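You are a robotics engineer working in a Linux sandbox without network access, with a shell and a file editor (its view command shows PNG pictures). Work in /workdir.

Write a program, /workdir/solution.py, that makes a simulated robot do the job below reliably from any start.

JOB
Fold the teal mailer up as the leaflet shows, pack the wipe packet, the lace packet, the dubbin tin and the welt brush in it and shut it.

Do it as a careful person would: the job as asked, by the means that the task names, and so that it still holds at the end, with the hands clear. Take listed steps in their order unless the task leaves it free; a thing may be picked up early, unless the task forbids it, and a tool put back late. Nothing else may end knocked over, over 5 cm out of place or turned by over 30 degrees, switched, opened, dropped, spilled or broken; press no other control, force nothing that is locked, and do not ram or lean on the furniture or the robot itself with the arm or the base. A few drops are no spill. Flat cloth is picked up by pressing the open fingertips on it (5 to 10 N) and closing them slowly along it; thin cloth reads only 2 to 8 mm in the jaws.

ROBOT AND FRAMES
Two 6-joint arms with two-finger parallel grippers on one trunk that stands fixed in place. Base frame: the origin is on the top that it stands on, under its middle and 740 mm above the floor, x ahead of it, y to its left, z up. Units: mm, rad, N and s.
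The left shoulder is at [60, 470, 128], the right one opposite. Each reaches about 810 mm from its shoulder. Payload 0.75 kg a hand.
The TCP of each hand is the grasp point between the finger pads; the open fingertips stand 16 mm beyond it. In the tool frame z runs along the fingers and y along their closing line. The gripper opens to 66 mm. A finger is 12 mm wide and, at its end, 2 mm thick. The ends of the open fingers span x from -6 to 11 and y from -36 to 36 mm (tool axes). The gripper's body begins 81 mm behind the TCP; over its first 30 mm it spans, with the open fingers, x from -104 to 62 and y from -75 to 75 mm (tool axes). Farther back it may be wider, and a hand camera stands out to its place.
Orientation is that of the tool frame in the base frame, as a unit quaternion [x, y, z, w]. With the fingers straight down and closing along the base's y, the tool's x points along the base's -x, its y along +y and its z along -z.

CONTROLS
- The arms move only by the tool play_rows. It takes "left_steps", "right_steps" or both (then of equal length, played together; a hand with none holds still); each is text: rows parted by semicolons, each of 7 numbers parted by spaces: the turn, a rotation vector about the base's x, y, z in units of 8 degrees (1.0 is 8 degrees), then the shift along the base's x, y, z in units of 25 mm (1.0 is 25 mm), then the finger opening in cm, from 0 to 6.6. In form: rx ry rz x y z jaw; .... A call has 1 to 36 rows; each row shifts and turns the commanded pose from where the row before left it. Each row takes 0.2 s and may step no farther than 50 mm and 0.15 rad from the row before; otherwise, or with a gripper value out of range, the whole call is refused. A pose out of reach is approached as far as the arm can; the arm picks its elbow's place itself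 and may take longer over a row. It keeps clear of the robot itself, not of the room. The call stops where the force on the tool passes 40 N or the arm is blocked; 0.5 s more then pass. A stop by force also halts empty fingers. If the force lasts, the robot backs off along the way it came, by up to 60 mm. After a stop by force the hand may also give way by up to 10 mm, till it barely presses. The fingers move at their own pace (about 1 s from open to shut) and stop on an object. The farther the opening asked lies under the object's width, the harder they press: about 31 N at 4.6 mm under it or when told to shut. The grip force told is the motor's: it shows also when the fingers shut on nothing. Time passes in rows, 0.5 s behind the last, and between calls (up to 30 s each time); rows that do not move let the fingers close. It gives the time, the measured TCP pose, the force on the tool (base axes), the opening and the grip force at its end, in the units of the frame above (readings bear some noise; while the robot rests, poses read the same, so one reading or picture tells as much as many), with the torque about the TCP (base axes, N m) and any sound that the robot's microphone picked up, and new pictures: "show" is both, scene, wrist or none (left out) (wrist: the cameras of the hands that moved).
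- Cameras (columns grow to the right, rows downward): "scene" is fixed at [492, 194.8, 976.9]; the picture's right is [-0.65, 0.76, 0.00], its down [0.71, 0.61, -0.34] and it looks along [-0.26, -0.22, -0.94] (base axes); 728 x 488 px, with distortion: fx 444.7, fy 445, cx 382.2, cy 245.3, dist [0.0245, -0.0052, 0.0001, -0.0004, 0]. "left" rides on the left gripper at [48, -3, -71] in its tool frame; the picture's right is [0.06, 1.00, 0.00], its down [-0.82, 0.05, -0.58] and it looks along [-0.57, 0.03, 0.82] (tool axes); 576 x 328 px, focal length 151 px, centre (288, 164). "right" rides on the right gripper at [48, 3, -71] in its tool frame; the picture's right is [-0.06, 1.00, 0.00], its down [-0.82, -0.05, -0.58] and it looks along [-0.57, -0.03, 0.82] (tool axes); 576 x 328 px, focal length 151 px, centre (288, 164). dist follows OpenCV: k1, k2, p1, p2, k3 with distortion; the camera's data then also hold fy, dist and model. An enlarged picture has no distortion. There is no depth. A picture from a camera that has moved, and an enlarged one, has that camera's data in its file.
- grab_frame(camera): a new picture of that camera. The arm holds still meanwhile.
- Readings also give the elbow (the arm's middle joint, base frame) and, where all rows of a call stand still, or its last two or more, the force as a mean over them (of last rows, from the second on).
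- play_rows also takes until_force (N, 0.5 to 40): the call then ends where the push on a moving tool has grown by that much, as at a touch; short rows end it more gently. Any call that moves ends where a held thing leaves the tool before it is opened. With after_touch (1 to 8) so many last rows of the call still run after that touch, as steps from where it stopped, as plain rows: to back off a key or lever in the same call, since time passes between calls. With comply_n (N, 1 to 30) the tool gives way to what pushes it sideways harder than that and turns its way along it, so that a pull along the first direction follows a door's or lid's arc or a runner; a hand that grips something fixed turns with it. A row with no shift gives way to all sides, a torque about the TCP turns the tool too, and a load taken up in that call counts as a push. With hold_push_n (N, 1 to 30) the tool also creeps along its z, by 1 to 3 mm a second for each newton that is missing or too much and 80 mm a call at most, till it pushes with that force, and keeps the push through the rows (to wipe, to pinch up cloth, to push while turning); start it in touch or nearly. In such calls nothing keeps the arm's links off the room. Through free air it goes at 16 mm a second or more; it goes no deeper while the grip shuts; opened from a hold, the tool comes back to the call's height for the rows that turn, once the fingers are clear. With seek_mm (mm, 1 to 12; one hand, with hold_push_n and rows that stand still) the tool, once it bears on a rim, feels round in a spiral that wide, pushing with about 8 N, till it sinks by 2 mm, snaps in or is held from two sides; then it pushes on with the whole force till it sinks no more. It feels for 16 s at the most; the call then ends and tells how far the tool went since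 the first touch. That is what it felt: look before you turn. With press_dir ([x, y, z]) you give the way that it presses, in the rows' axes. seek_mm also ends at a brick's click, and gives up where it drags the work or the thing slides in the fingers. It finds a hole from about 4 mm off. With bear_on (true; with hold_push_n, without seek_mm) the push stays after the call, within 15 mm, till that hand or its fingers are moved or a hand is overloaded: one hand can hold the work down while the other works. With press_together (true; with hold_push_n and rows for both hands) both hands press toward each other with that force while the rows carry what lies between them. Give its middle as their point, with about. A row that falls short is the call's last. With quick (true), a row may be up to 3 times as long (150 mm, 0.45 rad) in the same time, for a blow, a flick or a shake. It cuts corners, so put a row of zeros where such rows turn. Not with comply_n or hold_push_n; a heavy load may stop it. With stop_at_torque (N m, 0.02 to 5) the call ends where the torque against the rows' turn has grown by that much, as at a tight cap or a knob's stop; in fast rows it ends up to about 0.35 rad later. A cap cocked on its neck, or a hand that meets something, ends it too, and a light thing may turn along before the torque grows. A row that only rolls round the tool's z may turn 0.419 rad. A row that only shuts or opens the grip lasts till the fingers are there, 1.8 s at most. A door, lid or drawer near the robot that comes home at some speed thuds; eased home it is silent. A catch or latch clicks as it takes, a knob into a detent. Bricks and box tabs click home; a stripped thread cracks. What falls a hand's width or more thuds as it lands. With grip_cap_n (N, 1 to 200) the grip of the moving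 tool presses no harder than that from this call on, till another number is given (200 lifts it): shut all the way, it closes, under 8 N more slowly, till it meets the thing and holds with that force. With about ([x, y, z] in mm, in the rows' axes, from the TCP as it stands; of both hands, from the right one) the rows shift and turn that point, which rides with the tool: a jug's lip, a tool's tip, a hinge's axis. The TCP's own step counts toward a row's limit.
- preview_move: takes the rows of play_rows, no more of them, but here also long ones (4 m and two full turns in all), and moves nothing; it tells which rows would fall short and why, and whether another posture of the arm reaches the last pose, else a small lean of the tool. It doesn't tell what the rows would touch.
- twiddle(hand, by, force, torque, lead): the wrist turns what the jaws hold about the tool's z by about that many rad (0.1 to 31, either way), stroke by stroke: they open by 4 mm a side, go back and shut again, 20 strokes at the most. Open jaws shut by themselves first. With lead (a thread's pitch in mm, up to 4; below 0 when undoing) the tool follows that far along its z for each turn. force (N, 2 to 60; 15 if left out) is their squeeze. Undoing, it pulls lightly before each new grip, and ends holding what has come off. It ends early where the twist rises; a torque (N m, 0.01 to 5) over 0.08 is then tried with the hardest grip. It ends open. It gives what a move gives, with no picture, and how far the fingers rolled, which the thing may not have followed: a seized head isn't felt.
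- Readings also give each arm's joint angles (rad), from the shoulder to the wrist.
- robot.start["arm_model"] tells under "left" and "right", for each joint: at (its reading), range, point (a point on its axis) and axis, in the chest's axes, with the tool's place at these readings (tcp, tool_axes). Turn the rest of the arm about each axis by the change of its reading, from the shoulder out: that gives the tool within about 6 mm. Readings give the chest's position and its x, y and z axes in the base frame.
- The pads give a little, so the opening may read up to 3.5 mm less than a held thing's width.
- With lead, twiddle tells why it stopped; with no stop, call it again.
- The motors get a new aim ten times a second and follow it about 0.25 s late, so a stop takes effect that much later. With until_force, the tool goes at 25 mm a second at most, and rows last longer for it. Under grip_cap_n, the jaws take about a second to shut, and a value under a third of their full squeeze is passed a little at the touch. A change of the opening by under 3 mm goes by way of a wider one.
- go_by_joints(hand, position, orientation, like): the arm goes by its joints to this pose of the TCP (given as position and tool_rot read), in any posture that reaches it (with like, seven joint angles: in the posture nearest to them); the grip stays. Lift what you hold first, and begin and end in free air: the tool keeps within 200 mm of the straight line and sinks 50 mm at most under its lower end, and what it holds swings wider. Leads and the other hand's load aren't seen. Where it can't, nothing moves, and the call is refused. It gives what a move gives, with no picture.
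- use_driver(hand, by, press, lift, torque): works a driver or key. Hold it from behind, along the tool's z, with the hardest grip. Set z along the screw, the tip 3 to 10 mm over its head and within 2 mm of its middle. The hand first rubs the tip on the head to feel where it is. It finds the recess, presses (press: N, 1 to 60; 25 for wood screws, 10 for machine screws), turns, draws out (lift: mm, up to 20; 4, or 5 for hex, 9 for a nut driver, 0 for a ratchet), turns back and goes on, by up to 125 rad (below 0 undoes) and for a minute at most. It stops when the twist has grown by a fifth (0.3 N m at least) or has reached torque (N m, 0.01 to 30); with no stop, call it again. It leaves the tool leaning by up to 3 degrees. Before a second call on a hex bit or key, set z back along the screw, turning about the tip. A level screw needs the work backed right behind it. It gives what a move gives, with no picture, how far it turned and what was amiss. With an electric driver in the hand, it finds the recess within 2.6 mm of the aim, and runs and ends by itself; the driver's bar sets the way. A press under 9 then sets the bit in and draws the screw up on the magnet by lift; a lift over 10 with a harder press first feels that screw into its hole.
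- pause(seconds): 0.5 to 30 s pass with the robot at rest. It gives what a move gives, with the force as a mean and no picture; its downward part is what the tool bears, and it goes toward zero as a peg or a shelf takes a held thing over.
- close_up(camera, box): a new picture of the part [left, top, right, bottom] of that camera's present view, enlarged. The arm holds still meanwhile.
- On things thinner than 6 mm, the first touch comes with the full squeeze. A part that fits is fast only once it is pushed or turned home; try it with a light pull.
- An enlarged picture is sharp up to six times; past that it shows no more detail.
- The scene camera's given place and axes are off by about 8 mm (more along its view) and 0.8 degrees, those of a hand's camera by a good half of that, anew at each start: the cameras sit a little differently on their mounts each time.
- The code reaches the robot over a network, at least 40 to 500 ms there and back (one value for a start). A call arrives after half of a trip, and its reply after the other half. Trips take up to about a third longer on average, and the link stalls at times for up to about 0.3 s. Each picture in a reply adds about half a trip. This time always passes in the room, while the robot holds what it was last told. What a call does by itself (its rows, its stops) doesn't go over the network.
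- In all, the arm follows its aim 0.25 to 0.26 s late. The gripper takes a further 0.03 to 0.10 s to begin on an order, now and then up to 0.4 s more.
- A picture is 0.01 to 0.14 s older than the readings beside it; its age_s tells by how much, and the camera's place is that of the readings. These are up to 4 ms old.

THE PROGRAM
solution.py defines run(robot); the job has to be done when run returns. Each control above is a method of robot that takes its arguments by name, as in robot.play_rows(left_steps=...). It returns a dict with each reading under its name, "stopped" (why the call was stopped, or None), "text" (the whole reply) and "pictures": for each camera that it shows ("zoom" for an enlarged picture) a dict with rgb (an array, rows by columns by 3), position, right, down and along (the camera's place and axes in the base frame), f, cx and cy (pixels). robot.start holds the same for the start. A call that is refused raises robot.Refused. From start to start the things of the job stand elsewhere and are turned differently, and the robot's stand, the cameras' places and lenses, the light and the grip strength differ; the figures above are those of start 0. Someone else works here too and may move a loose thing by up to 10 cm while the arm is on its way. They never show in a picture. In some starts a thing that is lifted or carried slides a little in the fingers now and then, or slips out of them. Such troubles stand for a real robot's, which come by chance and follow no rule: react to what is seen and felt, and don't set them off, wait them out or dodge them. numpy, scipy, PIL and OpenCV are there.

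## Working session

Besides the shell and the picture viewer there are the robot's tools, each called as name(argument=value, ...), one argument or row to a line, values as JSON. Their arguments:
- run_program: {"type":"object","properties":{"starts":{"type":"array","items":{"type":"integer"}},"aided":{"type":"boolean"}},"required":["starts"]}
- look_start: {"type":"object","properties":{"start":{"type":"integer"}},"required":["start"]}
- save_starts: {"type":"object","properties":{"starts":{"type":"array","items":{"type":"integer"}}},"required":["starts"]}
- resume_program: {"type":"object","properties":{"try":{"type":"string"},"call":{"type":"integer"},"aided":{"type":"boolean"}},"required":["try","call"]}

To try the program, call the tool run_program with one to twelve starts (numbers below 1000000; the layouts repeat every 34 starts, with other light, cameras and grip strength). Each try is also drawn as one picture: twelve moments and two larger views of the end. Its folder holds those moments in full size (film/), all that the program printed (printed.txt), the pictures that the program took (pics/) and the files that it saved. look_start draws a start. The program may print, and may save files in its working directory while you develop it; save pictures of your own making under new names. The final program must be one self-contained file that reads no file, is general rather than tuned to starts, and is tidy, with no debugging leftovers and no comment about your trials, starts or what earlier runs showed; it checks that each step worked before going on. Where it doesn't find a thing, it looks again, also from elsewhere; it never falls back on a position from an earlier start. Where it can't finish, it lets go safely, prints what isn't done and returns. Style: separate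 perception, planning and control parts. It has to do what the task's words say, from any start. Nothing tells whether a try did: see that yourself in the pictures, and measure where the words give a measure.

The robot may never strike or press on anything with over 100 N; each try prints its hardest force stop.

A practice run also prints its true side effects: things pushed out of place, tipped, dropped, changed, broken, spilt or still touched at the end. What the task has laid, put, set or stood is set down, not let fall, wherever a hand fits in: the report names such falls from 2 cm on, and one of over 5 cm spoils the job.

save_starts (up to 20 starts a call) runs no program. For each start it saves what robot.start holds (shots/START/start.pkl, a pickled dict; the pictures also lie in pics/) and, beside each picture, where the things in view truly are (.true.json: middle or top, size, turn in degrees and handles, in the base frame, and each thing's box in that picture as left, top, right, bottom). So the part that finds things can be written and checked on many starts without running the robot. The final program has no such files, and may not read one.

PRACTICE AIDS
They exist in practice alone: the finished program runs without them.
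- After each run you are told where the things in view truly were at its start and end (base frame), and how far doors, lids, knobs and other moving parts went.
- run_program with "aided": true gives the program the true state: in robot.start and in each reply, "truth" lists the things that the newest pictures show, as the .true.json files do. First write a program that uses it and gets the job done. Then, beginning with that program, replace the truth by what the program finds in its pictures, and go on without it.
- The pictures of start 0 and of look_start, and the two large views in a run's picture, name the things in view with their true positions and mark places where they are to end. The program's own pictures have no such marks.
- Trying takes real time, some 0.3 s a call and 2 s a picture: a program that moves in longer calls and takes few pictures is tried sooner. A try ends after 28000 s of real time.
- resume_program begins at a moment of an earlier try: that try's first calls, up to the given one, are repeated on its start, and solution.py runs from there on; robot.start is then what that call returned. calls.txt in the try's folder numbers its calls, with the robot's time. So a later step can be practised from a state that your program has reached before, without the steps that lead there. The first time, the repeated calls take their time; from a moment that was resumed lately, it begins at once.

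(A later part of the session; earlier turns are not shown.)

```bash
cd /workdir && sed -n 520,560p src/8_steps.py && cat src/7_lookout.py src/4_things.py
```

```text
        for side in SIDES:
            yield f"fold the {HAND[side]} back ear", partial(self.fold_back_ear, side)
        yield "fold the front wall", self.fold_front_wall
        for side in SIDES:
            yield f"fold the {HAND[side]} front ear", partial(self.fold_front_ear, side)
        yield "crease the left side", partial(self.crease_side, LEFT)
        yield "raise the back wall and roll the left side in", self.roll_first_side
        yield "crease the right side", partial(self.crease_side, RIGHT)
        yield "roll the right side in", self.roll_second_side
        for thing in list(self.loose):
            yield f"pack the {thing.name}", partial(self.pack, thing)
        yield "fold the tuck flap", self.crease_tuck
        yield "fold the wings in", self.fold_wings
        yield "shut the lid", self.shut_lid


TRIES = 4


def attempt(job, title, step):
    for _ in range(TRIES):
        try:
            step()
            return True
        except Trouble as trouble:
            print(f"{title}: {trouble}")
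            job.retreat()
    return False


def run(robot):
    job = Job(robot)
    steps = list(job.steps())
    for done, (title, step) in enumerate(steps):
        if not attempt(job, title, step):
            print("Not done:", "; ".join(title for title, _ in steps[done:]))
            return
    print("The mailer is folded, packed and shut.")
# ======================================================================================
# Looking: the cameras at work
# ======================================================================================

BLANK_BOUNDS = np.array([[x, y, 0] for x in (-290, 130) for y in (-230, 230)])
GOOD_AGREEMENT, LEAST_AGREEMENT = 0.55, 0.35
GOOD_LIKENESS, LEAST_LIKENESS = 0.5, 0.3


class Lookout:
    """Keeps track of the mailer and the things."""

    def __init__(self, rig):
        self.rig = rig
        self.mailer = Mailer()

    def find_blank(self):
        self.mailer.place = planar(260, 25, 0)
        view = self.rig.view()
        if self.mailer.search(view, 156, 45) < 0.4:
            raise Trouble("the blank is not in sight")
        self.mailer.refine([view], 8, {})

    def calibrate(self):
        """Learn the errors of both arms and of all cameras, and the blank's true place, from views of the blank."""
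        rig, place, ahead = self.rig, self.mailer.place, 90
        sightings = []
        for ways in calibration_ways(place):
            ways = {side: [way] for side, way in ways.items() if rig.arm[side].posture(way.pose) is not None}
            if ways:
                rig.move(ways, speed=200)
            for side in ways:
                seen, fit = fit_camera(rig.view(side), place, ahead, [14] * 3 + [0.08] * 3, 30)
                if fit.inliers > 60:
                    spread = fit.covariance + np.diag([0.3] * 3 + [0.002] * 3) ** 2
                    sightings.append((side, rig.arm[side].q, inverse(place) @ seen, np.linalg.inv(np.linalg.cholesky(spread))))

        def split(x):
            left, right, shift = np.split(x, [len(ERROR_SIGMA), 2 * len(ERROR_SIGMA)])
            return {LEFT: left, RIGHT: right}, place @ planar(*shift)

        def residuals(x):
            errors, blank = split(x)
            gaps = [(weight, inverse(blank @ seen) @ rig.arm[side].camera(q, errors[side]) @ pose([0, 0, ahead]))
                    for side, q, seen, weight in sightings]
            return np.concatenate([weight @ np.r_[gap[:3, 3], rotvec(gap[:3, :3])] for weight, gap in gaps])

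        if min(sum(sighting[0] == side for sighting in sightings) for side in SIDES) < 5:
            raise Trouble("the hands' cameras saw too little of the blank")
        sigma = np.r_[ERROR_SIGMA, ERROR_SIGMA, 15, 15, 0.02]
        x = np.zeros(len(sigma))
        for scale in (30, 5, 2.5):
            x, misfit, _ = robust_step(residuals, x, sigma, scale)
        if np.mean(np.abs(misfit) > 3) > 0.1:
            raise Trouble("the views of the blank disagree")
        errors, self.mailer.place = split(x)
        for side, arm in rig.arm.items():
            arm.errors = errors[side]
            arm.goal = arm.true(arm.aim)

    def calibrate_scene(self):
        rig, place = self.rig, self.mailer.place
        rig.move(outlook(230, 330), speed=200)
        rig.scene_correction = np.eye(4)
        view = rig.view(points=put(place, BLANK_BOUNDS * 1.1))
        told, apparent = view.pose, Mailer(place)
        apparent.search(view, 36, 0)
        apparent.refine([view], 8, {})
        view.pose = place @ inverse(apparent.place) @ told
        seen, fit = fit_camera(view, place, 0, [10, 10, 18] + [0.015] * 3, 8)
        if fit.inliers < 80:
            raise Trouble("the scene camera saw too little of the blank")
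        rig.scene_correction = seen @ inverse(told)

    def look(self, *doubts):
        """Bring the mailer's place up to date, and the crease angles in doubt; a doubt lists the options for some of them."""
        mailer = self.mailer
        corners = np.concatenate([put(mailer.place @ T, np.c_[p.outline, 0 * p.outline[:, 0]]) for T, p in zip(fold(mailer.angles), PANELS.values())])
        bounds = np.r_[corners - 25, corners + 25, put(mailer.place, [[0, 0, 120]])]
        views = [self.rig.view(side, bounds) for side in (None, *SIDES)]
        names = [name for doubt in doubts for name in doubt[0]]
        sure = ~carried_by(names)
        mailer.refine(views, 18, {}, sure)
        nearby = mailer.agreement(views, sure), mailer.place
        if nearby[0] < GOOD_AGREEMENT:
            wide = [self.rig.view(side) for side in (None, *SIDES)]
            mailer.search(wide[0], 132, 40)
            mailer.refine(wide, 12, {}, sure)
            if mailer.agreement(wide, sure) > nearby[0] + 0.1:
                views = wide
            else:
                mailer.place = nearby[1]
        for doubt in doubts:
            mailer.choose(views, doubt)
        mailer.refine(views, 5, {name: 5 if name in names else 2 for name in PANELS if name in names or abs(mailer.angles[name]) > 20})
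        if mailer.agreement(views) < LEAST_AGREEMENT:
            raise Trouble("the mailer does not look as expected")

    def find_things(self, things):
        """Look for those of the things whose place is unknown, from more and more places until each is clearly seen."""
        scores = {thing.name: LEAST_LIKENESS for thing in things if thing.place is None}
        for x, y in ((230, 330), (280, 130), (170, 230), (330, 330), (280, 450)):
            sought = [thing for thing in things if scores.get(thing.name, 1) < GOOD_LIKENESS]
            if sought:
                self.rig.move(outlook(x, y), speed=200)
                for view, thing in product([self.rig.view(side) for side in (None, *SIDES)], sought):
                    score, place = spot(thing, view, (-110, -620), (540, 620), self.mailer.place)
                    if score > scores[thing.name]:
                        scores[thing.name], thing.place = score, place
        for thing in things:
            expect(thing.place is not None, f"the {thing.name} is not in sight")

    def sight(self, thing, side, near, within):
        """The thing's place as a hand's camera sees it, up to `within` mm from the place `near`; None if it is not there."""
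        middle = near[:3, 3]
        view = self.rig.view(side, middle + np.array([[x, y, 10] for x in (-1, 1) for y in (-1, 1)]) * [within + 50, within + 50, 1])
        score, place = spot(thing, view, middle[:2] - within, middle[:2] + within, self.mailer.place, middle[2])
        return place if score > LEAST_LIKENESS else None

    def sight_in_box(self, thing, side):
        """The thing's place if a hand's camera sees it in the box, on the floor or on another thing."""
        box, view = self.mailer.place, self.rig.view(side)
        options = [spot(thing, view, box[:2, 3] - 100, box[:2, 3] + 100, box, ground) for ground in (CARD, CARD + 17)]
        score, place = max(options, key=lambda option: option[0])
        return place if score > LEAST_LIKENESS else None
# ======================================================================================
# Perception: the things to be packed
# ======================================================================================

# Colours as log(red / green), log(blue / green) and log(green), each less the table's: (mean, tolerance).
TABLE = (0, 0, -0.1), (0.1, 0.1, 0.5)
PALE = (-0.22, 0.17, 0.68), (0.1, 0.1, 0.42)
YELLOW = (-0.06, -0.8, 0.45), (0.18, 0.5, 0.45)
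RED = (0.8, 0.08, -0.8), (0.55, 0.25, 0.8)
LIGHT_WOOD = (-0.04, -0.07, 0.42), (0.08, 0.08, 0.24)
TEAL_INK = (-0.85, 0.24, 0.1), (0.45, 0.2, 0.8)


@dataclass(eq=False)
class Thing:
    """A thing's make, and the frame under its middle, with X along its length."""

    name: str
    size: tuple
    colour: tuple
    trim: tuple = None  # the colour of its stripe or rim
    round: bool = False
    place: np.ndarray = None

    def outline(self, margin=0.0):
        corners = np.array([[1, 1, 0], [-1, 1, 0], [-1, -1, 0], [1, -1, 0]])
        return put(self.place, corners * (np.array(self.size) / 2 + margin))

    def frames(self):
        """The frames in which it looks the same as in its own."""
        return [self.place @ planar(0, 0, yaw) for yaw in np.radians(np.arange(0, 360, 15 if self.round else 180))]

    def zones(self, yaw, step):
        """Its top's plain part, its trim and the ring around it, as masks of `step` mm a cell."""
        half = np.array(self.size[:2]) / 2
        cells = np.arange(-(np.hypot(*half) // step) - 4, np.hypot(*half) // step + 4.5) * step
        uv = np.stack(np.meshgrid(cells, cells), -1) @ turn(UP, yaw)[:2, :2]
        out = np.linalg.norm(uv, axis=-1) - half[0] if self.round else (np.abs(uv) - half).max(-1)
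        top = np.clip(0.5 - out / step, 0, 1)
        trim = top * np.clip(0.5 + (out + 5 if self.round else uv[..., 1] - 0.6 * half[1]) / step, 0, 1) * bool(self.trim)
        return top - trim, trim, np.clip(0.5 - (out - 3 * step - 2) / step, 0, 1) - top


def things_to_pack():
    return [
        Thing("wipe packet", (70, 48, 17), PALE, TEAL_INK),
        Thing("lace packet", (75, 40, 17), YELLOW, TEAL_INK),
        Thing("dubbin tin", (55, 55, 18), PALE, RED, round=True),
        Thing("welt brush", (80, 26, 20), LIGHT_WOOD),
    ]


def likeness(colours, colour, shaded=False):
    mean, tolerance = colour
    gaps = (colours - mean) / tolerance / [1, 1, 4 if shaded else 1]
    return np.exp(-((gaps**2).sum(-1) ** 2) / 2).astype(np.float32)


def from_above(view, low, high, height, step):
    """The level plane at a height as the view shows it, in colours less the table's; also the cells' places."""
    cells = np.stack(np.meshgrid(*(np.arange(a, b, step) for a, b in zip(low, high)), [height]), -1)[:, :, 0]
    pixels, depths = view.project(cells)
    blur = max(0.3 * step * view.f / max(np.median(depths), 100), 0.3)
    colours = log_colours(look_up(cv2.GaussianBlur(view.image, (0, 0), blur), pixels)) - view.table
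    colours[~view.shows(pixels, depths)] = 9
    table = likeness(colours, TABLE)
    window = (int(130 / step),) * 2
    colours[..., 2] -= cv2.blur(table * colours[..., 2], window) / (cv2.blur(table, window) + 0.02)
    return colours, cells


def spot(thing, view, low, high, box, ground=0.0):
    """Where between the corners low and high a view shows the thing: how well it does, and the place.

    It is sought on the table around the mailer's floor at `box`, or inside if the height of its ground is given.
    """
    yaws = np.arange(0, 1 if thing.round else 360 if thing.trim else 180, 12.0)
    for step, yaw_step in ((3.0, 3), (1.5, 1), (0.75, 0)):
        colours, cells = from_above(view, np.subtract(low, 70), np.add(high, 70), ground + thing.size[2], step)
        plain, trimmed = (likeness(colours, colour, ground > 0) for colour in (thing.colour, thing.trim or thing.colour))
        beyond = (np.abs(put(inverse(box), cells)[..., :2]) - [FRONT, OUTER]).max(-1)
        behind_mast = (cells[..., 0] < -40) & (np.abs(cells[..., 1]) < 200)
        on_table = (cv2.blur(likeness(colours, TABLE), (int(120 / step),) * 2) > 0.2) & (beyond > 20) & ~behind_mast
        allowed = (beyond < -10 if ground else on_table) & (cells[..., :2] >= low).all(-1) & (cells[..., :2] <= high).all(-1)
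        options = []
        for yaw in yaws:
            body, trim, ring = (zone / max(zone.sum(), 1) for zone in thing.zones(np.radians(yaw), step))
            score = cv2.filter2D(plain, -1, body - ring)
            if thing.trim:
                score *= np.sqrt(np.abs(cv2.filter2D(trimmed, -1, trim)))
            best = np.unravel_index(np.where(allowed, score, -1).argmax(), score.shape)
            options.append((score[best] * allowed[best], *cells[best][:2], yaw))
        score, x, y, yaw = max(options)
        low, high = np.array([x, y]) - 2 * step, np.array([x, y]) + 2 * step
        yaws = [0] if thing.round else yaw + yaw_step * np.arange(-3, 4)
    return score, pose([0, 0, ground]) @ planar(x, y, np.radians(yaw))
```

```bash
cd /workdir && cat src/1_geometry.py src/2_model.py src/3_perception.py
```

```text
"""Fold a roll-end mailer from its flat blank, pack four things in it and shut it.

Parts: geometry, the mailer's model, perception, arm control, planning, and the job's steps.
Lengths are in mm, forces in N, crease angles in degrees, joint angles in rad.
"""
import re
from dataclasses import dataclass, replace
from functools import partial
from itertools import product

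import cv2
import numpy as np
from scipy.spatial.transform import Rotation

# ======================================================================================
# Geometry
# ======================================================================================

LEFT, RIGHT = 1, -1
SIDES = (LEFT, RIGHT)
HAND = {LEFT: "left", RIGHT: "right"}
EX, EY, UP = np.eye(3)


class Trouble(Exception):
    """A step did not go as planned; it may be tried again."""


def expect(condition, complaint):
    if not condition:
        raise Trouble(complaint)


def sind(angle):
    return np.sin(np.radians(angle))


def cosd(angle):
    return np.cos(np.radians(angle))


def unit(v):
    v = np.asarray(v, float)
    return v / np.maximum(np.linalg.norm(v, axis=-1, keepdims=True), 1e-9)


def turn(axis, angle):
    """The rotation by `angle` rad about a unit axis."""
    x, y, z = axis
    cross = np.array([[0, -z, y], [z, 0, -x], [-y, x, 0]])
    return np.eye(3) + np.sin(angle) * cross + (1 - np.cos(angle)) * cross @ cross


def rotvec(R):
    return Rotation.from_matrix(R).as_rotvec()


def pose(p=(0, 0, 0), R=np.eye(3)):
    T = np.eye(4)
    T[:3, :3], T[:3, 3] = R, p
    return T


def hinged(point, axis, angle):
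    """The motion that turns by `angle` rad about the line through `point`."""
    R = turn(axis, angle)
    return pose(point - R @ point, R)


def planar(x, y, yaw):
    return pose([x, y, 0], turn(UP, yaw))


def yaw_of(T):
    return np.arctan2(T[1, 0], T[0, 0])


def twist(x):
    return pose(x[:3], turn(unit(x[3:6]), np.linalg.norm(x[3:6])))


def inverse(T):
    return pose(-T[:3, :3].T @ T[:3, 3], T[:3, :3].T)


def put(T, points):
    return np.asarray(points, float) @ T[:3, :3].T + T[:3, 3]


def blend(A, B, t):
    """The pose at the fraction t of the straight way from A to B."""
    spin = rotvec(B[:3, :3] @ A[:3, :3].T)
    return pose(A[:3, 3] + (B[:3, 3] - A[:3, 3]) * t, turn(unit(spin), np.linalg.norm(spin) * t) @ A[:3, :3])


def frame(z, y):
    """Axes with the given z, and y as near to the given one as it can be."""
    z = unit(z)
    y = unit(y - z * np.dot(y, z))
    return np.c_[np.cross(y, z), y, z]


def robust_step(residuals, x, sigma, scale, weight=1.0):
    """One Gauss-Newton step that discounts residuals beyond `scale`; x has a zero-mean prior of width sigma.

    Returns the new x, the residuals there and the covariance of x.
    """
    r = residuals(x)
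    J = np.array([(residuals(x + 0.01 * e) - r) / 0.01 for e in np.diag(sigma)]).T.reshape(len(r), len(x))
    step = np.zeros(len(x))
    for width in scale * np.array([3, 3, 1, 1, 1, 1]):
        w = weight / (1 + ((r + J @ step) / width) ** 2)
        information = J.T @ (J * w[:, None]) + np.eye(len(x))
        step = -np.linalg.solve(information, J.T @ (w * r) + x / sigma)
    return x + step * sigma, r + J @ step, np.linalg.inv(information) * np.outer(sigma, sigma)


# ======================================================================================
# The mailer's model
#
# Its frame lies under the middle of its floor: X runs toward the front wall, Y to the
# robot's left. A name that ends in + or - is the panel on the +Y or -Y side.
# ======================================================================================

CARD = 3.0
FRONT, BACK, LID, TUCK = 59.0, -59.0, -120.4, -235.0  # X of the creases on the flat blank
EAR, OUTER, TOP, INNER, WING = 95.0, 98.2, 159.4, 166.1, 87.6  # Y of the creases on the + side
SIGN = {LEFT: "+", RIGHT: "-"}


@dataclass
class Panel:
    parent: str
    pivot: np.ndarray
    axis: np.ndarray
    outline: np.ndarray


def cut_blank():
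    panels = {}

    def add(name, parent, pivot, axis, outline):
        panels[name] = Panel(parent, np.array([*pivot, CARD / 2]), axis, np.array(outline, float))

    def add_whole(name, parent, x, axis, half):
        add(name, parent, (x, 0), axis, half + [(a, -b) for a, b in half[::-1]])

    notch = [(119.7 - 11 * sind(a), 11 * cosd(a)) for a in (0, 30, 60, 89)]
    add_whole("floor", "", 0, EY, [(FRONT, OUTER), (BACK, OUTER)])
    add_whole("front", "floor", FRONT, -EY, [(FRONT, EAR), (119.7, EAR)] + notch)
    add_whole("back", "floor", BACK, EY, [(BACK, EAR), (LID, EAR)])
    add_whole("lid", "back", LID, EY, [(LID, WING), (TUCK, WING)])
    add_whole("tuck", "lid", TUCK, EY, [(TUCK, 82.3), (-268, 82.3), (-279, 79.4), (-287, 71.3), (-290, 60.3)])

    def both_ends(half):
        return half + [(-a, b) for a, b in half[::-1]]

    ear = [(62.5, EAR), (118.2, EAR), (116, 124.8), (101.9, 149.4), (66.5, 149.4), (62.5, 145.4)]
    inner = [(56.4, INNER), (53.3, 224.4), (42, 224.4), (40, 226), (22, 226), (20, 224.4)]
    wing = [(-123.3, WING), (-228, WING), (-210, 138.6), (-171.3, 138.6), (-149, 125.5), (-135, 113), (-126, 100)]
    for side, sign in SIGN.items():
        for name, parent, y, outline in (
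            ("front ear", "front", EAR, ear),
            ("back ear", "back", EAR, [(-a, b) for a, b in ear]),
            ("outer", "floor", OUTER, both_ends([(FRONT, OUTER), (60.4, 104), (60.4, TOP)])),
            ("top", "outer" + sign, TOP, both_ends([(56.4, TOP), (56.4, INNER)])),
            ("inner", "top" + sign, INNER, both_ends(inner)),
            ("wing", "lid", WING, wing),
        ):
            add(name + sign, parent, (0, side * y), side * EX, [(a, side * b) for a, b in outline])
    return panels


PANELS = cut_blank()
INDEX = {name: i for i, name in enumerate(PANELS)}


def fold(angles):
    """The placement of each panel, in the order of PANELS, for the given crease angles."""
    placed = np.tile(np.eye(4), (len(PANELS), 1, 1))
    for i, (name, panel) in enumerate(PANELS.items()):
        if panel.parent:
            placed[i] = placed[INDEX[panel.parent]] @ hinged(panel.pivot, panel.axis, np.radians(angles.get(name, 0)))
    return placed


def outside(name, angles, X, Y):
    """Where the blank's point (X, Y) lies on the outer face of a panel, and the normal that points away from it."""
    T = fold(angles)[INDEX[name]]
    return put(T, [X, Y, 0]), -T[:3, 2]


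def carried_by(names):
    """Which panels move with the creases of the named ones."""
    moved = set(names)
    for name, panel in PANELS.items():
        if panel.parent in moved:
            moved.add(name)
    return np.array([name in moved for name in PANELS])


def draw_blank():
    """The flat blank at 2 pixels a mm, each pixel holding its panel's index, or -1."""
    chart = np.full((1300, 1300), -1, np.int16)
    for i, panel in enumerate(PANELS.values()):
        cv2.fillPoly(chart, [np.int32(np.round((panel.outline * 2 + 650) * 16))], i, shift=4)
    return chart


CHART = draw_blank()


def panel_at(xy):
    cell = np.clip(xy * 2 + 650.5, 0, 1299).astype(int)
    return CHART[cell[..., 1], cell[..., 0]]


@dataclass
class Samples:
    """Points along the panels' outlines, on the flat blank."""

    panel: np.ndarray
    xy: np.ndarray
    tangent: np.ndarray
    outward: np.ndarray
    crease: np.ndarray


def sample_outlines(step=4.0):
    rows = []
    for i, panel in enumerate(PANELS.values()):
        corners, following = panel.outline, np.roll(panel.outline, -1, 0)
        winding = np.sign((corners[:, 0] * following[:, 1] - corners[:, 1] * following[:, 0]).sum())
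        for a, b in zip(corners, following):
            count, tangent = int(np.linalg.norm(b - a) / step), unit(b - a)
            outward = winding * np.array([tangent[1], -tangent[0]])
            for xy in a + (b - a) * (np.arange(count)[:, None] + 0.5) / max(count, 1):
                neighbour = panel_at(xy + outward)
                if neighbour < i or neighbour < 0:  # a crease is sampled once, with the panel that it carries
                    rows.append([i, *xy, *tangent, 0, *outward, 0, neighbour >= 0])
    rows = np.array(rows)
    return Samples(rows[:, 0].astype(int), rows[:, 1:3], rows[:, 3:6], rows[:, 6:9], rows[:, 9] > 0)


SAMPLES = sample_outlines()


# ======================================================================================
# Perception: pictures, and the mailer in them
# ======================================================================================

TEAL = 0.13  # (green - red) / (green + red) above which a pixel is taken for the card
WOOD = -0.04  # and below which it is taken for the table


def tealness(rgb):
    return (rgb[..., 1] - rgb[..., 0]) / (rgb[..., 1] + rgb[..., 0] + 20)


def told_pose(picture):
    axes = np.c_[picture["right"], picture["down"], picture["along"]]
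    return pose(picture["position"], Rotation.from_matrix(axes).as_matrix())


def log_colours(rgb):
    red, green, blue = np.moveaxis(np.log(rgb + 8), -1, 0)
    return np.stack([red - green, blue - green, green], -1)


def table_colour(image):
    colours = log_colours(image[::4, ::4]).reshape(-1, 3)
    return np.median(colours[(colours[:, 0] > 0.15) & (colours[:, 1] < -0.1)], axis=0)


class View:
    """A picture, with its lens, its camera's pose in the base frame, and the table's colour to that camera."""

    def __init__(self, picture, correction=np.eye(4), table=None):
        self.image = cv2.GaussianBlur(picture["rgb"].astype(np.float32), (0, 0), 0.8)
        self.teal = tealness(self.image)
        self.size = np.array(self.teal.shape[::-1])
        self.f = picture["f"]
        self.focal = np.array([self.f, picture.get("fy", self.f)])
        self.centre = np.array([picture["cx"], picture["cy"]]) - 0.5
        self.distortion = picture.get("dist", (0, 0))
        self.pose = correction @ told_pose(picture)
        self.table = table_colour(self.image) if table is None else table

    def project(self, points, camera=None):
        """The pixels and depths of points; `camera` is the camera's pose in their frame, if not the base frame."""
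        camera = self.pose if camera is None else camera
        seen = (points - camera[:3, 3]) @ camera[:3, :3]
        xy = seen[..., :2] / np.maximum(seen[..., 2:], 1e-3)
        r2 = np.minimum((xy**2).sum(-1, keepdims=True), 3)
        return xy * (1 + self.distortion[0] * r2 + self.distortion[1] * r2**2) * self.focal + self.centre, seen[..., 2]

    def shows(self, pixels, depths):
        return (depths > 20) & (pixels > 3).all(-1) & (pixels < self.size - 4).all(-1)


def look_up(image, pixels):
    """The image's values at a table of pixels; zero outside it."""
    return cv2.remap(image, pixels.astype(np.float32), None, cv2.INTER_LINEAR)


def card_distance(placed, eye, points):
    """For each panel and point, how far from the eye the line of sight meets that panel, in units of the point's own distance."""
    eyes = np.einsum("kji,kj->ki", placed[:, :3, :3], eye - placed[:, :3, 3])[:, None]
    rays = (points - eye) @ placed[:, :3, :3]
    own = np.arange(len(placed))[:, None]
    nearest = np.full(rays.shape[:2], np.inf)
    for face in (0.3, CARD - 0.3):
        t = (face - eyes[..., 2]) / np.where(rays[..., 2] == 0, 1e-9, rays[..., 2])
        met = (t > 0) & (panel_at(eyes[..., :2] + rays[..., :2] * t[..., None]) == own)
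        nearest = np.minimum(nearest, np.where(met, t, np.inf))
    return nearest


class Edges:
    """Where a picture should change from the card's teal to the table or to the card's brown cut.

    `margin` is how far, in mm, no other panel may lie beyond an edge against the table.
    """

    def __init__(self, view, camera, placed, margin=1.5, panels=None):
        eye = camera[:3, 3]
        chosen = np.flatnonzero(np.ones(len(SAMPLES.panel)) if panels is None else panels[SAMPLES.panel])
        self.panel, crease = SAMPLES.panel[chosen], SAMPLES.crease[chosen]
        axes = placed[self.panel, :3, :3]
        upper = ((eye - placed[self.panel, :3, 3]) * axes[:, :, 2]).sum(1) > CARD / 2
        self.local = np.c_[SAMPLES.xy[chosen], np.where(crease, CARD / 2, upper * CARD), np.ones(len(chosen))]
        points = self.place(placed)
        ray = unit(points - eye)
        tangent, outward = (np.einsum("nij,nj->ni", axes, v[chosen]) for v in (SAMPLES.tangent, SAMPLES.outward))
        across = unit(np.cross(ray, tangent))
        facing = (across * outward).sum(1)
        across *= np.where(facing < 0, -1, 1)[:, None]
        cut = np.maximum(0, -(outward * ray).sum(1)) * CARD * ~crease
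        self.bulge = crease * CARD / 2

        distance = np.linalg.norm(points - eye, axis=1)
        met = card_distance(placed, eye, points + across * (self.bulge - 0.6)[:, None])
        met[self.panel, np.arange(len(chosen))] = np.inf
        visible = (1 - met.min(0)) * distance < 2.5
        clear = np.ones(len(chosen), bool)
        for gap in np.arange(1.5, margin + 0.1, 3):
            clear &= np.isinf(card_distance(placed, eye, points + across * (self.bulge + cut + gap)[:, None])).all(0)

        self.pixel, depth = view.project(points, camera)
        self.scale = view.f / np.maximum(depth, 1)  # pixels a mm
        along = view.project(points + tangent, camera)[0] - self.pixel
        self.normal = unit(np.c_[-along[:, 1], along[:, 0]])
        self.normal *= np.sign((self.normal * (view.project(points + across, camera)[0] - self.pixel)).sum(1))[:, None]
        self.clear = clear
        self.keep(visible & view.shows(self.pixel, depth) & (clear | (cut * self.scale > 1.2)))

    def keep(self, which):
        for name, value in vars(self).items():
            setattr(self, name, value[which])

    def place(self, placed):
        return np.einsum("nij,nj->ni", placed[self.panel, :3], self.local)

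    def profiles(self, image, offsets):
        """The image across each edge, at offsets in pixels."""
        steps = offsets + (self.bulge * self.scale)[:, None]
        return look_up(image, self.pixel[:, None] + self.normal[:, None] * steps[..., None])

    def match(self, view, reach):
        """Keep the edges that the picture shows within `reach` mm, and note where it does."""
        if not len(self.panel):
            self.found = self.pixel
            return
        limit = np.clip(reach * self.scale, 2.5, 70)[:, None]
        offsets = np.arange(-int(limit.max()) - 4, int(limit.max()) + 5)
        colours = self.profiles(view.image, offsets)
        teal, excess = tealness(colours), colours[..., 1] - colours[..., 0]

        def shifted(table, by):
            return np.roll(table, -by, 1)

        drop = shifted(excess, -1) - shifted(excess, 1)
        beyond = np.minimum.reduce([shifted(teal, by) for by in (1, 2, 3, 4)])
        good = (shifted(teal, -2) > TEAL) & (beyond < np.minimum(shifted(teal, -2) - 0.12, WOOD if reach > 2.6 else 0.15))
        good &= (drop >= shifted(drop, -1)) & (drop >= shifted(drop, 1)) & (drop > 4) & (np.abs(offsets) <= limit)
        merit = np.where(good, np.sqrt(np.abs(drop)) * (1.5 - np.abs(offsets) / limit), 0)
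        rows, best = np.arange(len(merit)), np.clip(merit.argmax(1), 1, len(offsets) - 2)
        before, peak, after = (drop[rows, best + by] for by in (-1, 0, 1))
        fraction = np.clip((before - after) / np.minimum(2 * (before - 2 * peak + after), -1e-6), -0.5, 0.5)
        self.found = self.pixel + self.normal * (offsets[best] + fraction)[:, None]
        self.keep(merit[rows, best] > 0)

    def misfit(self, view, camera, placed):
        return ((view.project(self.place(placed), camera)[0] - self.found) * self.normal).sum(1) / self.scale

    def support(self, view):
        """How many of the edges the picture bears out, less those that it gainsays."""
        if not len(self.panel):
            return 0.0
        teal = self.profiles(view.teal, np.maximum(self.scale, 0.8)[:, None] * np.arange(-4, 4.1))
        inner, outer = teal[:, :5].max(1), teal[:, 3:].min(1)
        seen = (inner > TEAL) & (outer < np.minimum(inner - 0.12, 0.15)) & (teal[:, :5].argmax(1) <= teal[:, 3:].argmin(1) + 3)
        return float(seen.sum() - (inner < WOOD).sum() - 0.5 * (~seen & (outer > TEAL)).sum())


@dataclass
class Fit:
    x: np.ndarray
    covariance: np.ndarray
    inliers: int


def fit_model(views, state, sigma, reach, panels=None):
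    """Fit parameters, with a zero-mean prior of width sigma, to edges that lie up to `reach` mm off.

    state(x) gives the views' cameras in the mailer's frame, and the crease angles.
    """
    sigma = np.asarray(sigma, float)
    x = np.zeros(len(sigma))
    for span in [r for r in (30, 25, 18, 12, 8, 5, 3, 2, 1.5) if r <= reach]:
        cameras, angles = state(x)
        edges = [Edges(view, camera, fold(angles), 5 if span > 2.6 else 1.5, panels) for view, camera in zip(views, cameras)]
        for view, found in zip(views, edges):
            found.match(view, span)

        def residuals(x):
            cameras, angles = state(x)
            placed = fold(angles)
            return np.concatenate([e.misfit(v, c, placed) for v, c, e in zip(views, cameras, edges)])

        x, misfit, covariance = robust_step(residuals, x, sigma, span / 5, 0.25 / max(span / 5, 0.5) ** 2)
    return Fit(x, covariance, int((np.abs(misfit) < 0.7).sum()))


def fit_camera(view, place, ahead, sigma, reach):
    """Fit a view's camera pose to the flat blank at `place`, turning it about a point `ahead` mm before it.

    Returns the pose of that point's frame as fitted, and the fit.
    """
    about = pose([0, 0, ahead])
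    start = inverse(place) @ view.pose @ about
    fit = fit_model([view], lambda x: ([start @ twist(x) @ inverse(about)], {}), sigma, reach)
    return place @ start @ twist(fit.x), fit


class Mailer:
    """What is known of the mailer: its place on the table and its crease angles."""

    def __init__(self, place=np.eye(4)):
        self.place = place
        self.angles = {name: 0.0 for name in PANELS}

    def search(self, view, span, yaw_span):
        """Find the mailer in one view, up to `span` mm and `yaw_span` degrees from its supposed place."""
        placed = fold(self.angles)
        for step, yaw_step in ((12, 5), (4, 1.5)):
            camera = inverse(self.place) @ view.pose
            ground = np.stack(np.meshgrid(np.arange(-330, 170, 10), np.arange(-270, 271, 10), [1.5]), -1).reshape(-1, 3)
            met = card_distance(placed, camera[:3, 3], ground).min(0)
            on = np.isfinite(met)
            shape = on.reshape(55, 50).astype(np.uint8)
            around = (cv2.dilate(shape, np.ones((7, 7))) > shape).ravel()
            points = np.r_[camera[:3, 3] + (ground[on] - camera[:3, 3]) * met[on, None], ground[around]]
            weights = np.r_[np.ones(on.sum()), -np.ones(around.sum())]
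            card = np.float32(view.teal > TEAL) - np.float32(view.teal < WOOD)
            offsets = np.arange(-span, span + 1, step)
            shifts = np.stack(np.meshgrid(offsets, offsets, [0]), -1).reshape(-1, 3)
            options = []
            for yaw in yaw_of(self.place) + np.radians(np.arange(-yaw_span, yaw_span + 0.1, yaw_step)):
                turned = planar(*self.place[:2, 3], yaw)
                score = look_up(card, view.project(put(turned, points) + shifts[:, None])[0]) @ weights
                options.append((score.max(), pose(shifts[score.argmax()]) @ turned))
            score, self.place = max(options, key=lambda option: option[0])
            span, yaw_span = step, yaw_step
        return score / len(weights)

    def refine(self, views, reach, slack, panels=None):
        """Fit the place, and the angles named in `slack` (with how many degrees each may be off)."""

        def state(x):
            angles = dict(self.angles, **{name: self.angles[name] + d for name, d in zip(slack, x[3:])})
            return [inverse(self.place @ planar(*x[:3])) @ view.pose for view in views], angles

        fit = fit_model(views, state, [10, 10, 0.08, *slack.values()], reach, panels)
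        self.angles = state(fit.x)[1]
        self.place = self.place @ planar(*fit.x[:3])
        return fit

    def edges(self, views, angles, panels=None):
        placed = fold(angles)
        return [Edges(view, inverse(self.place) @ view.pose, placed, panels=panels) for view in views]

    def choose(self, views, options):
        """Adopt that one of the options, each giving the angles of some creases, which the views bear out best."""
        panels = carried_by(options[0])

        def support(angles):
            return sum(edges.support(view) for view, edges in zip(views, self.edges(views, angles, panels)))

        self.angles = max((dict(self.angles, **option) for option in options), key=support)

    def agreement(self, views, panels=None):
        """The share of its edges that the views bear out, less the share that they gainsay."""
        edges = self.edges(views, self.angles, panels)
        return sum(e.support(view) for view, e in zip(views, edges)) / (1 + sum(len(e.panel) for e in edges))
```

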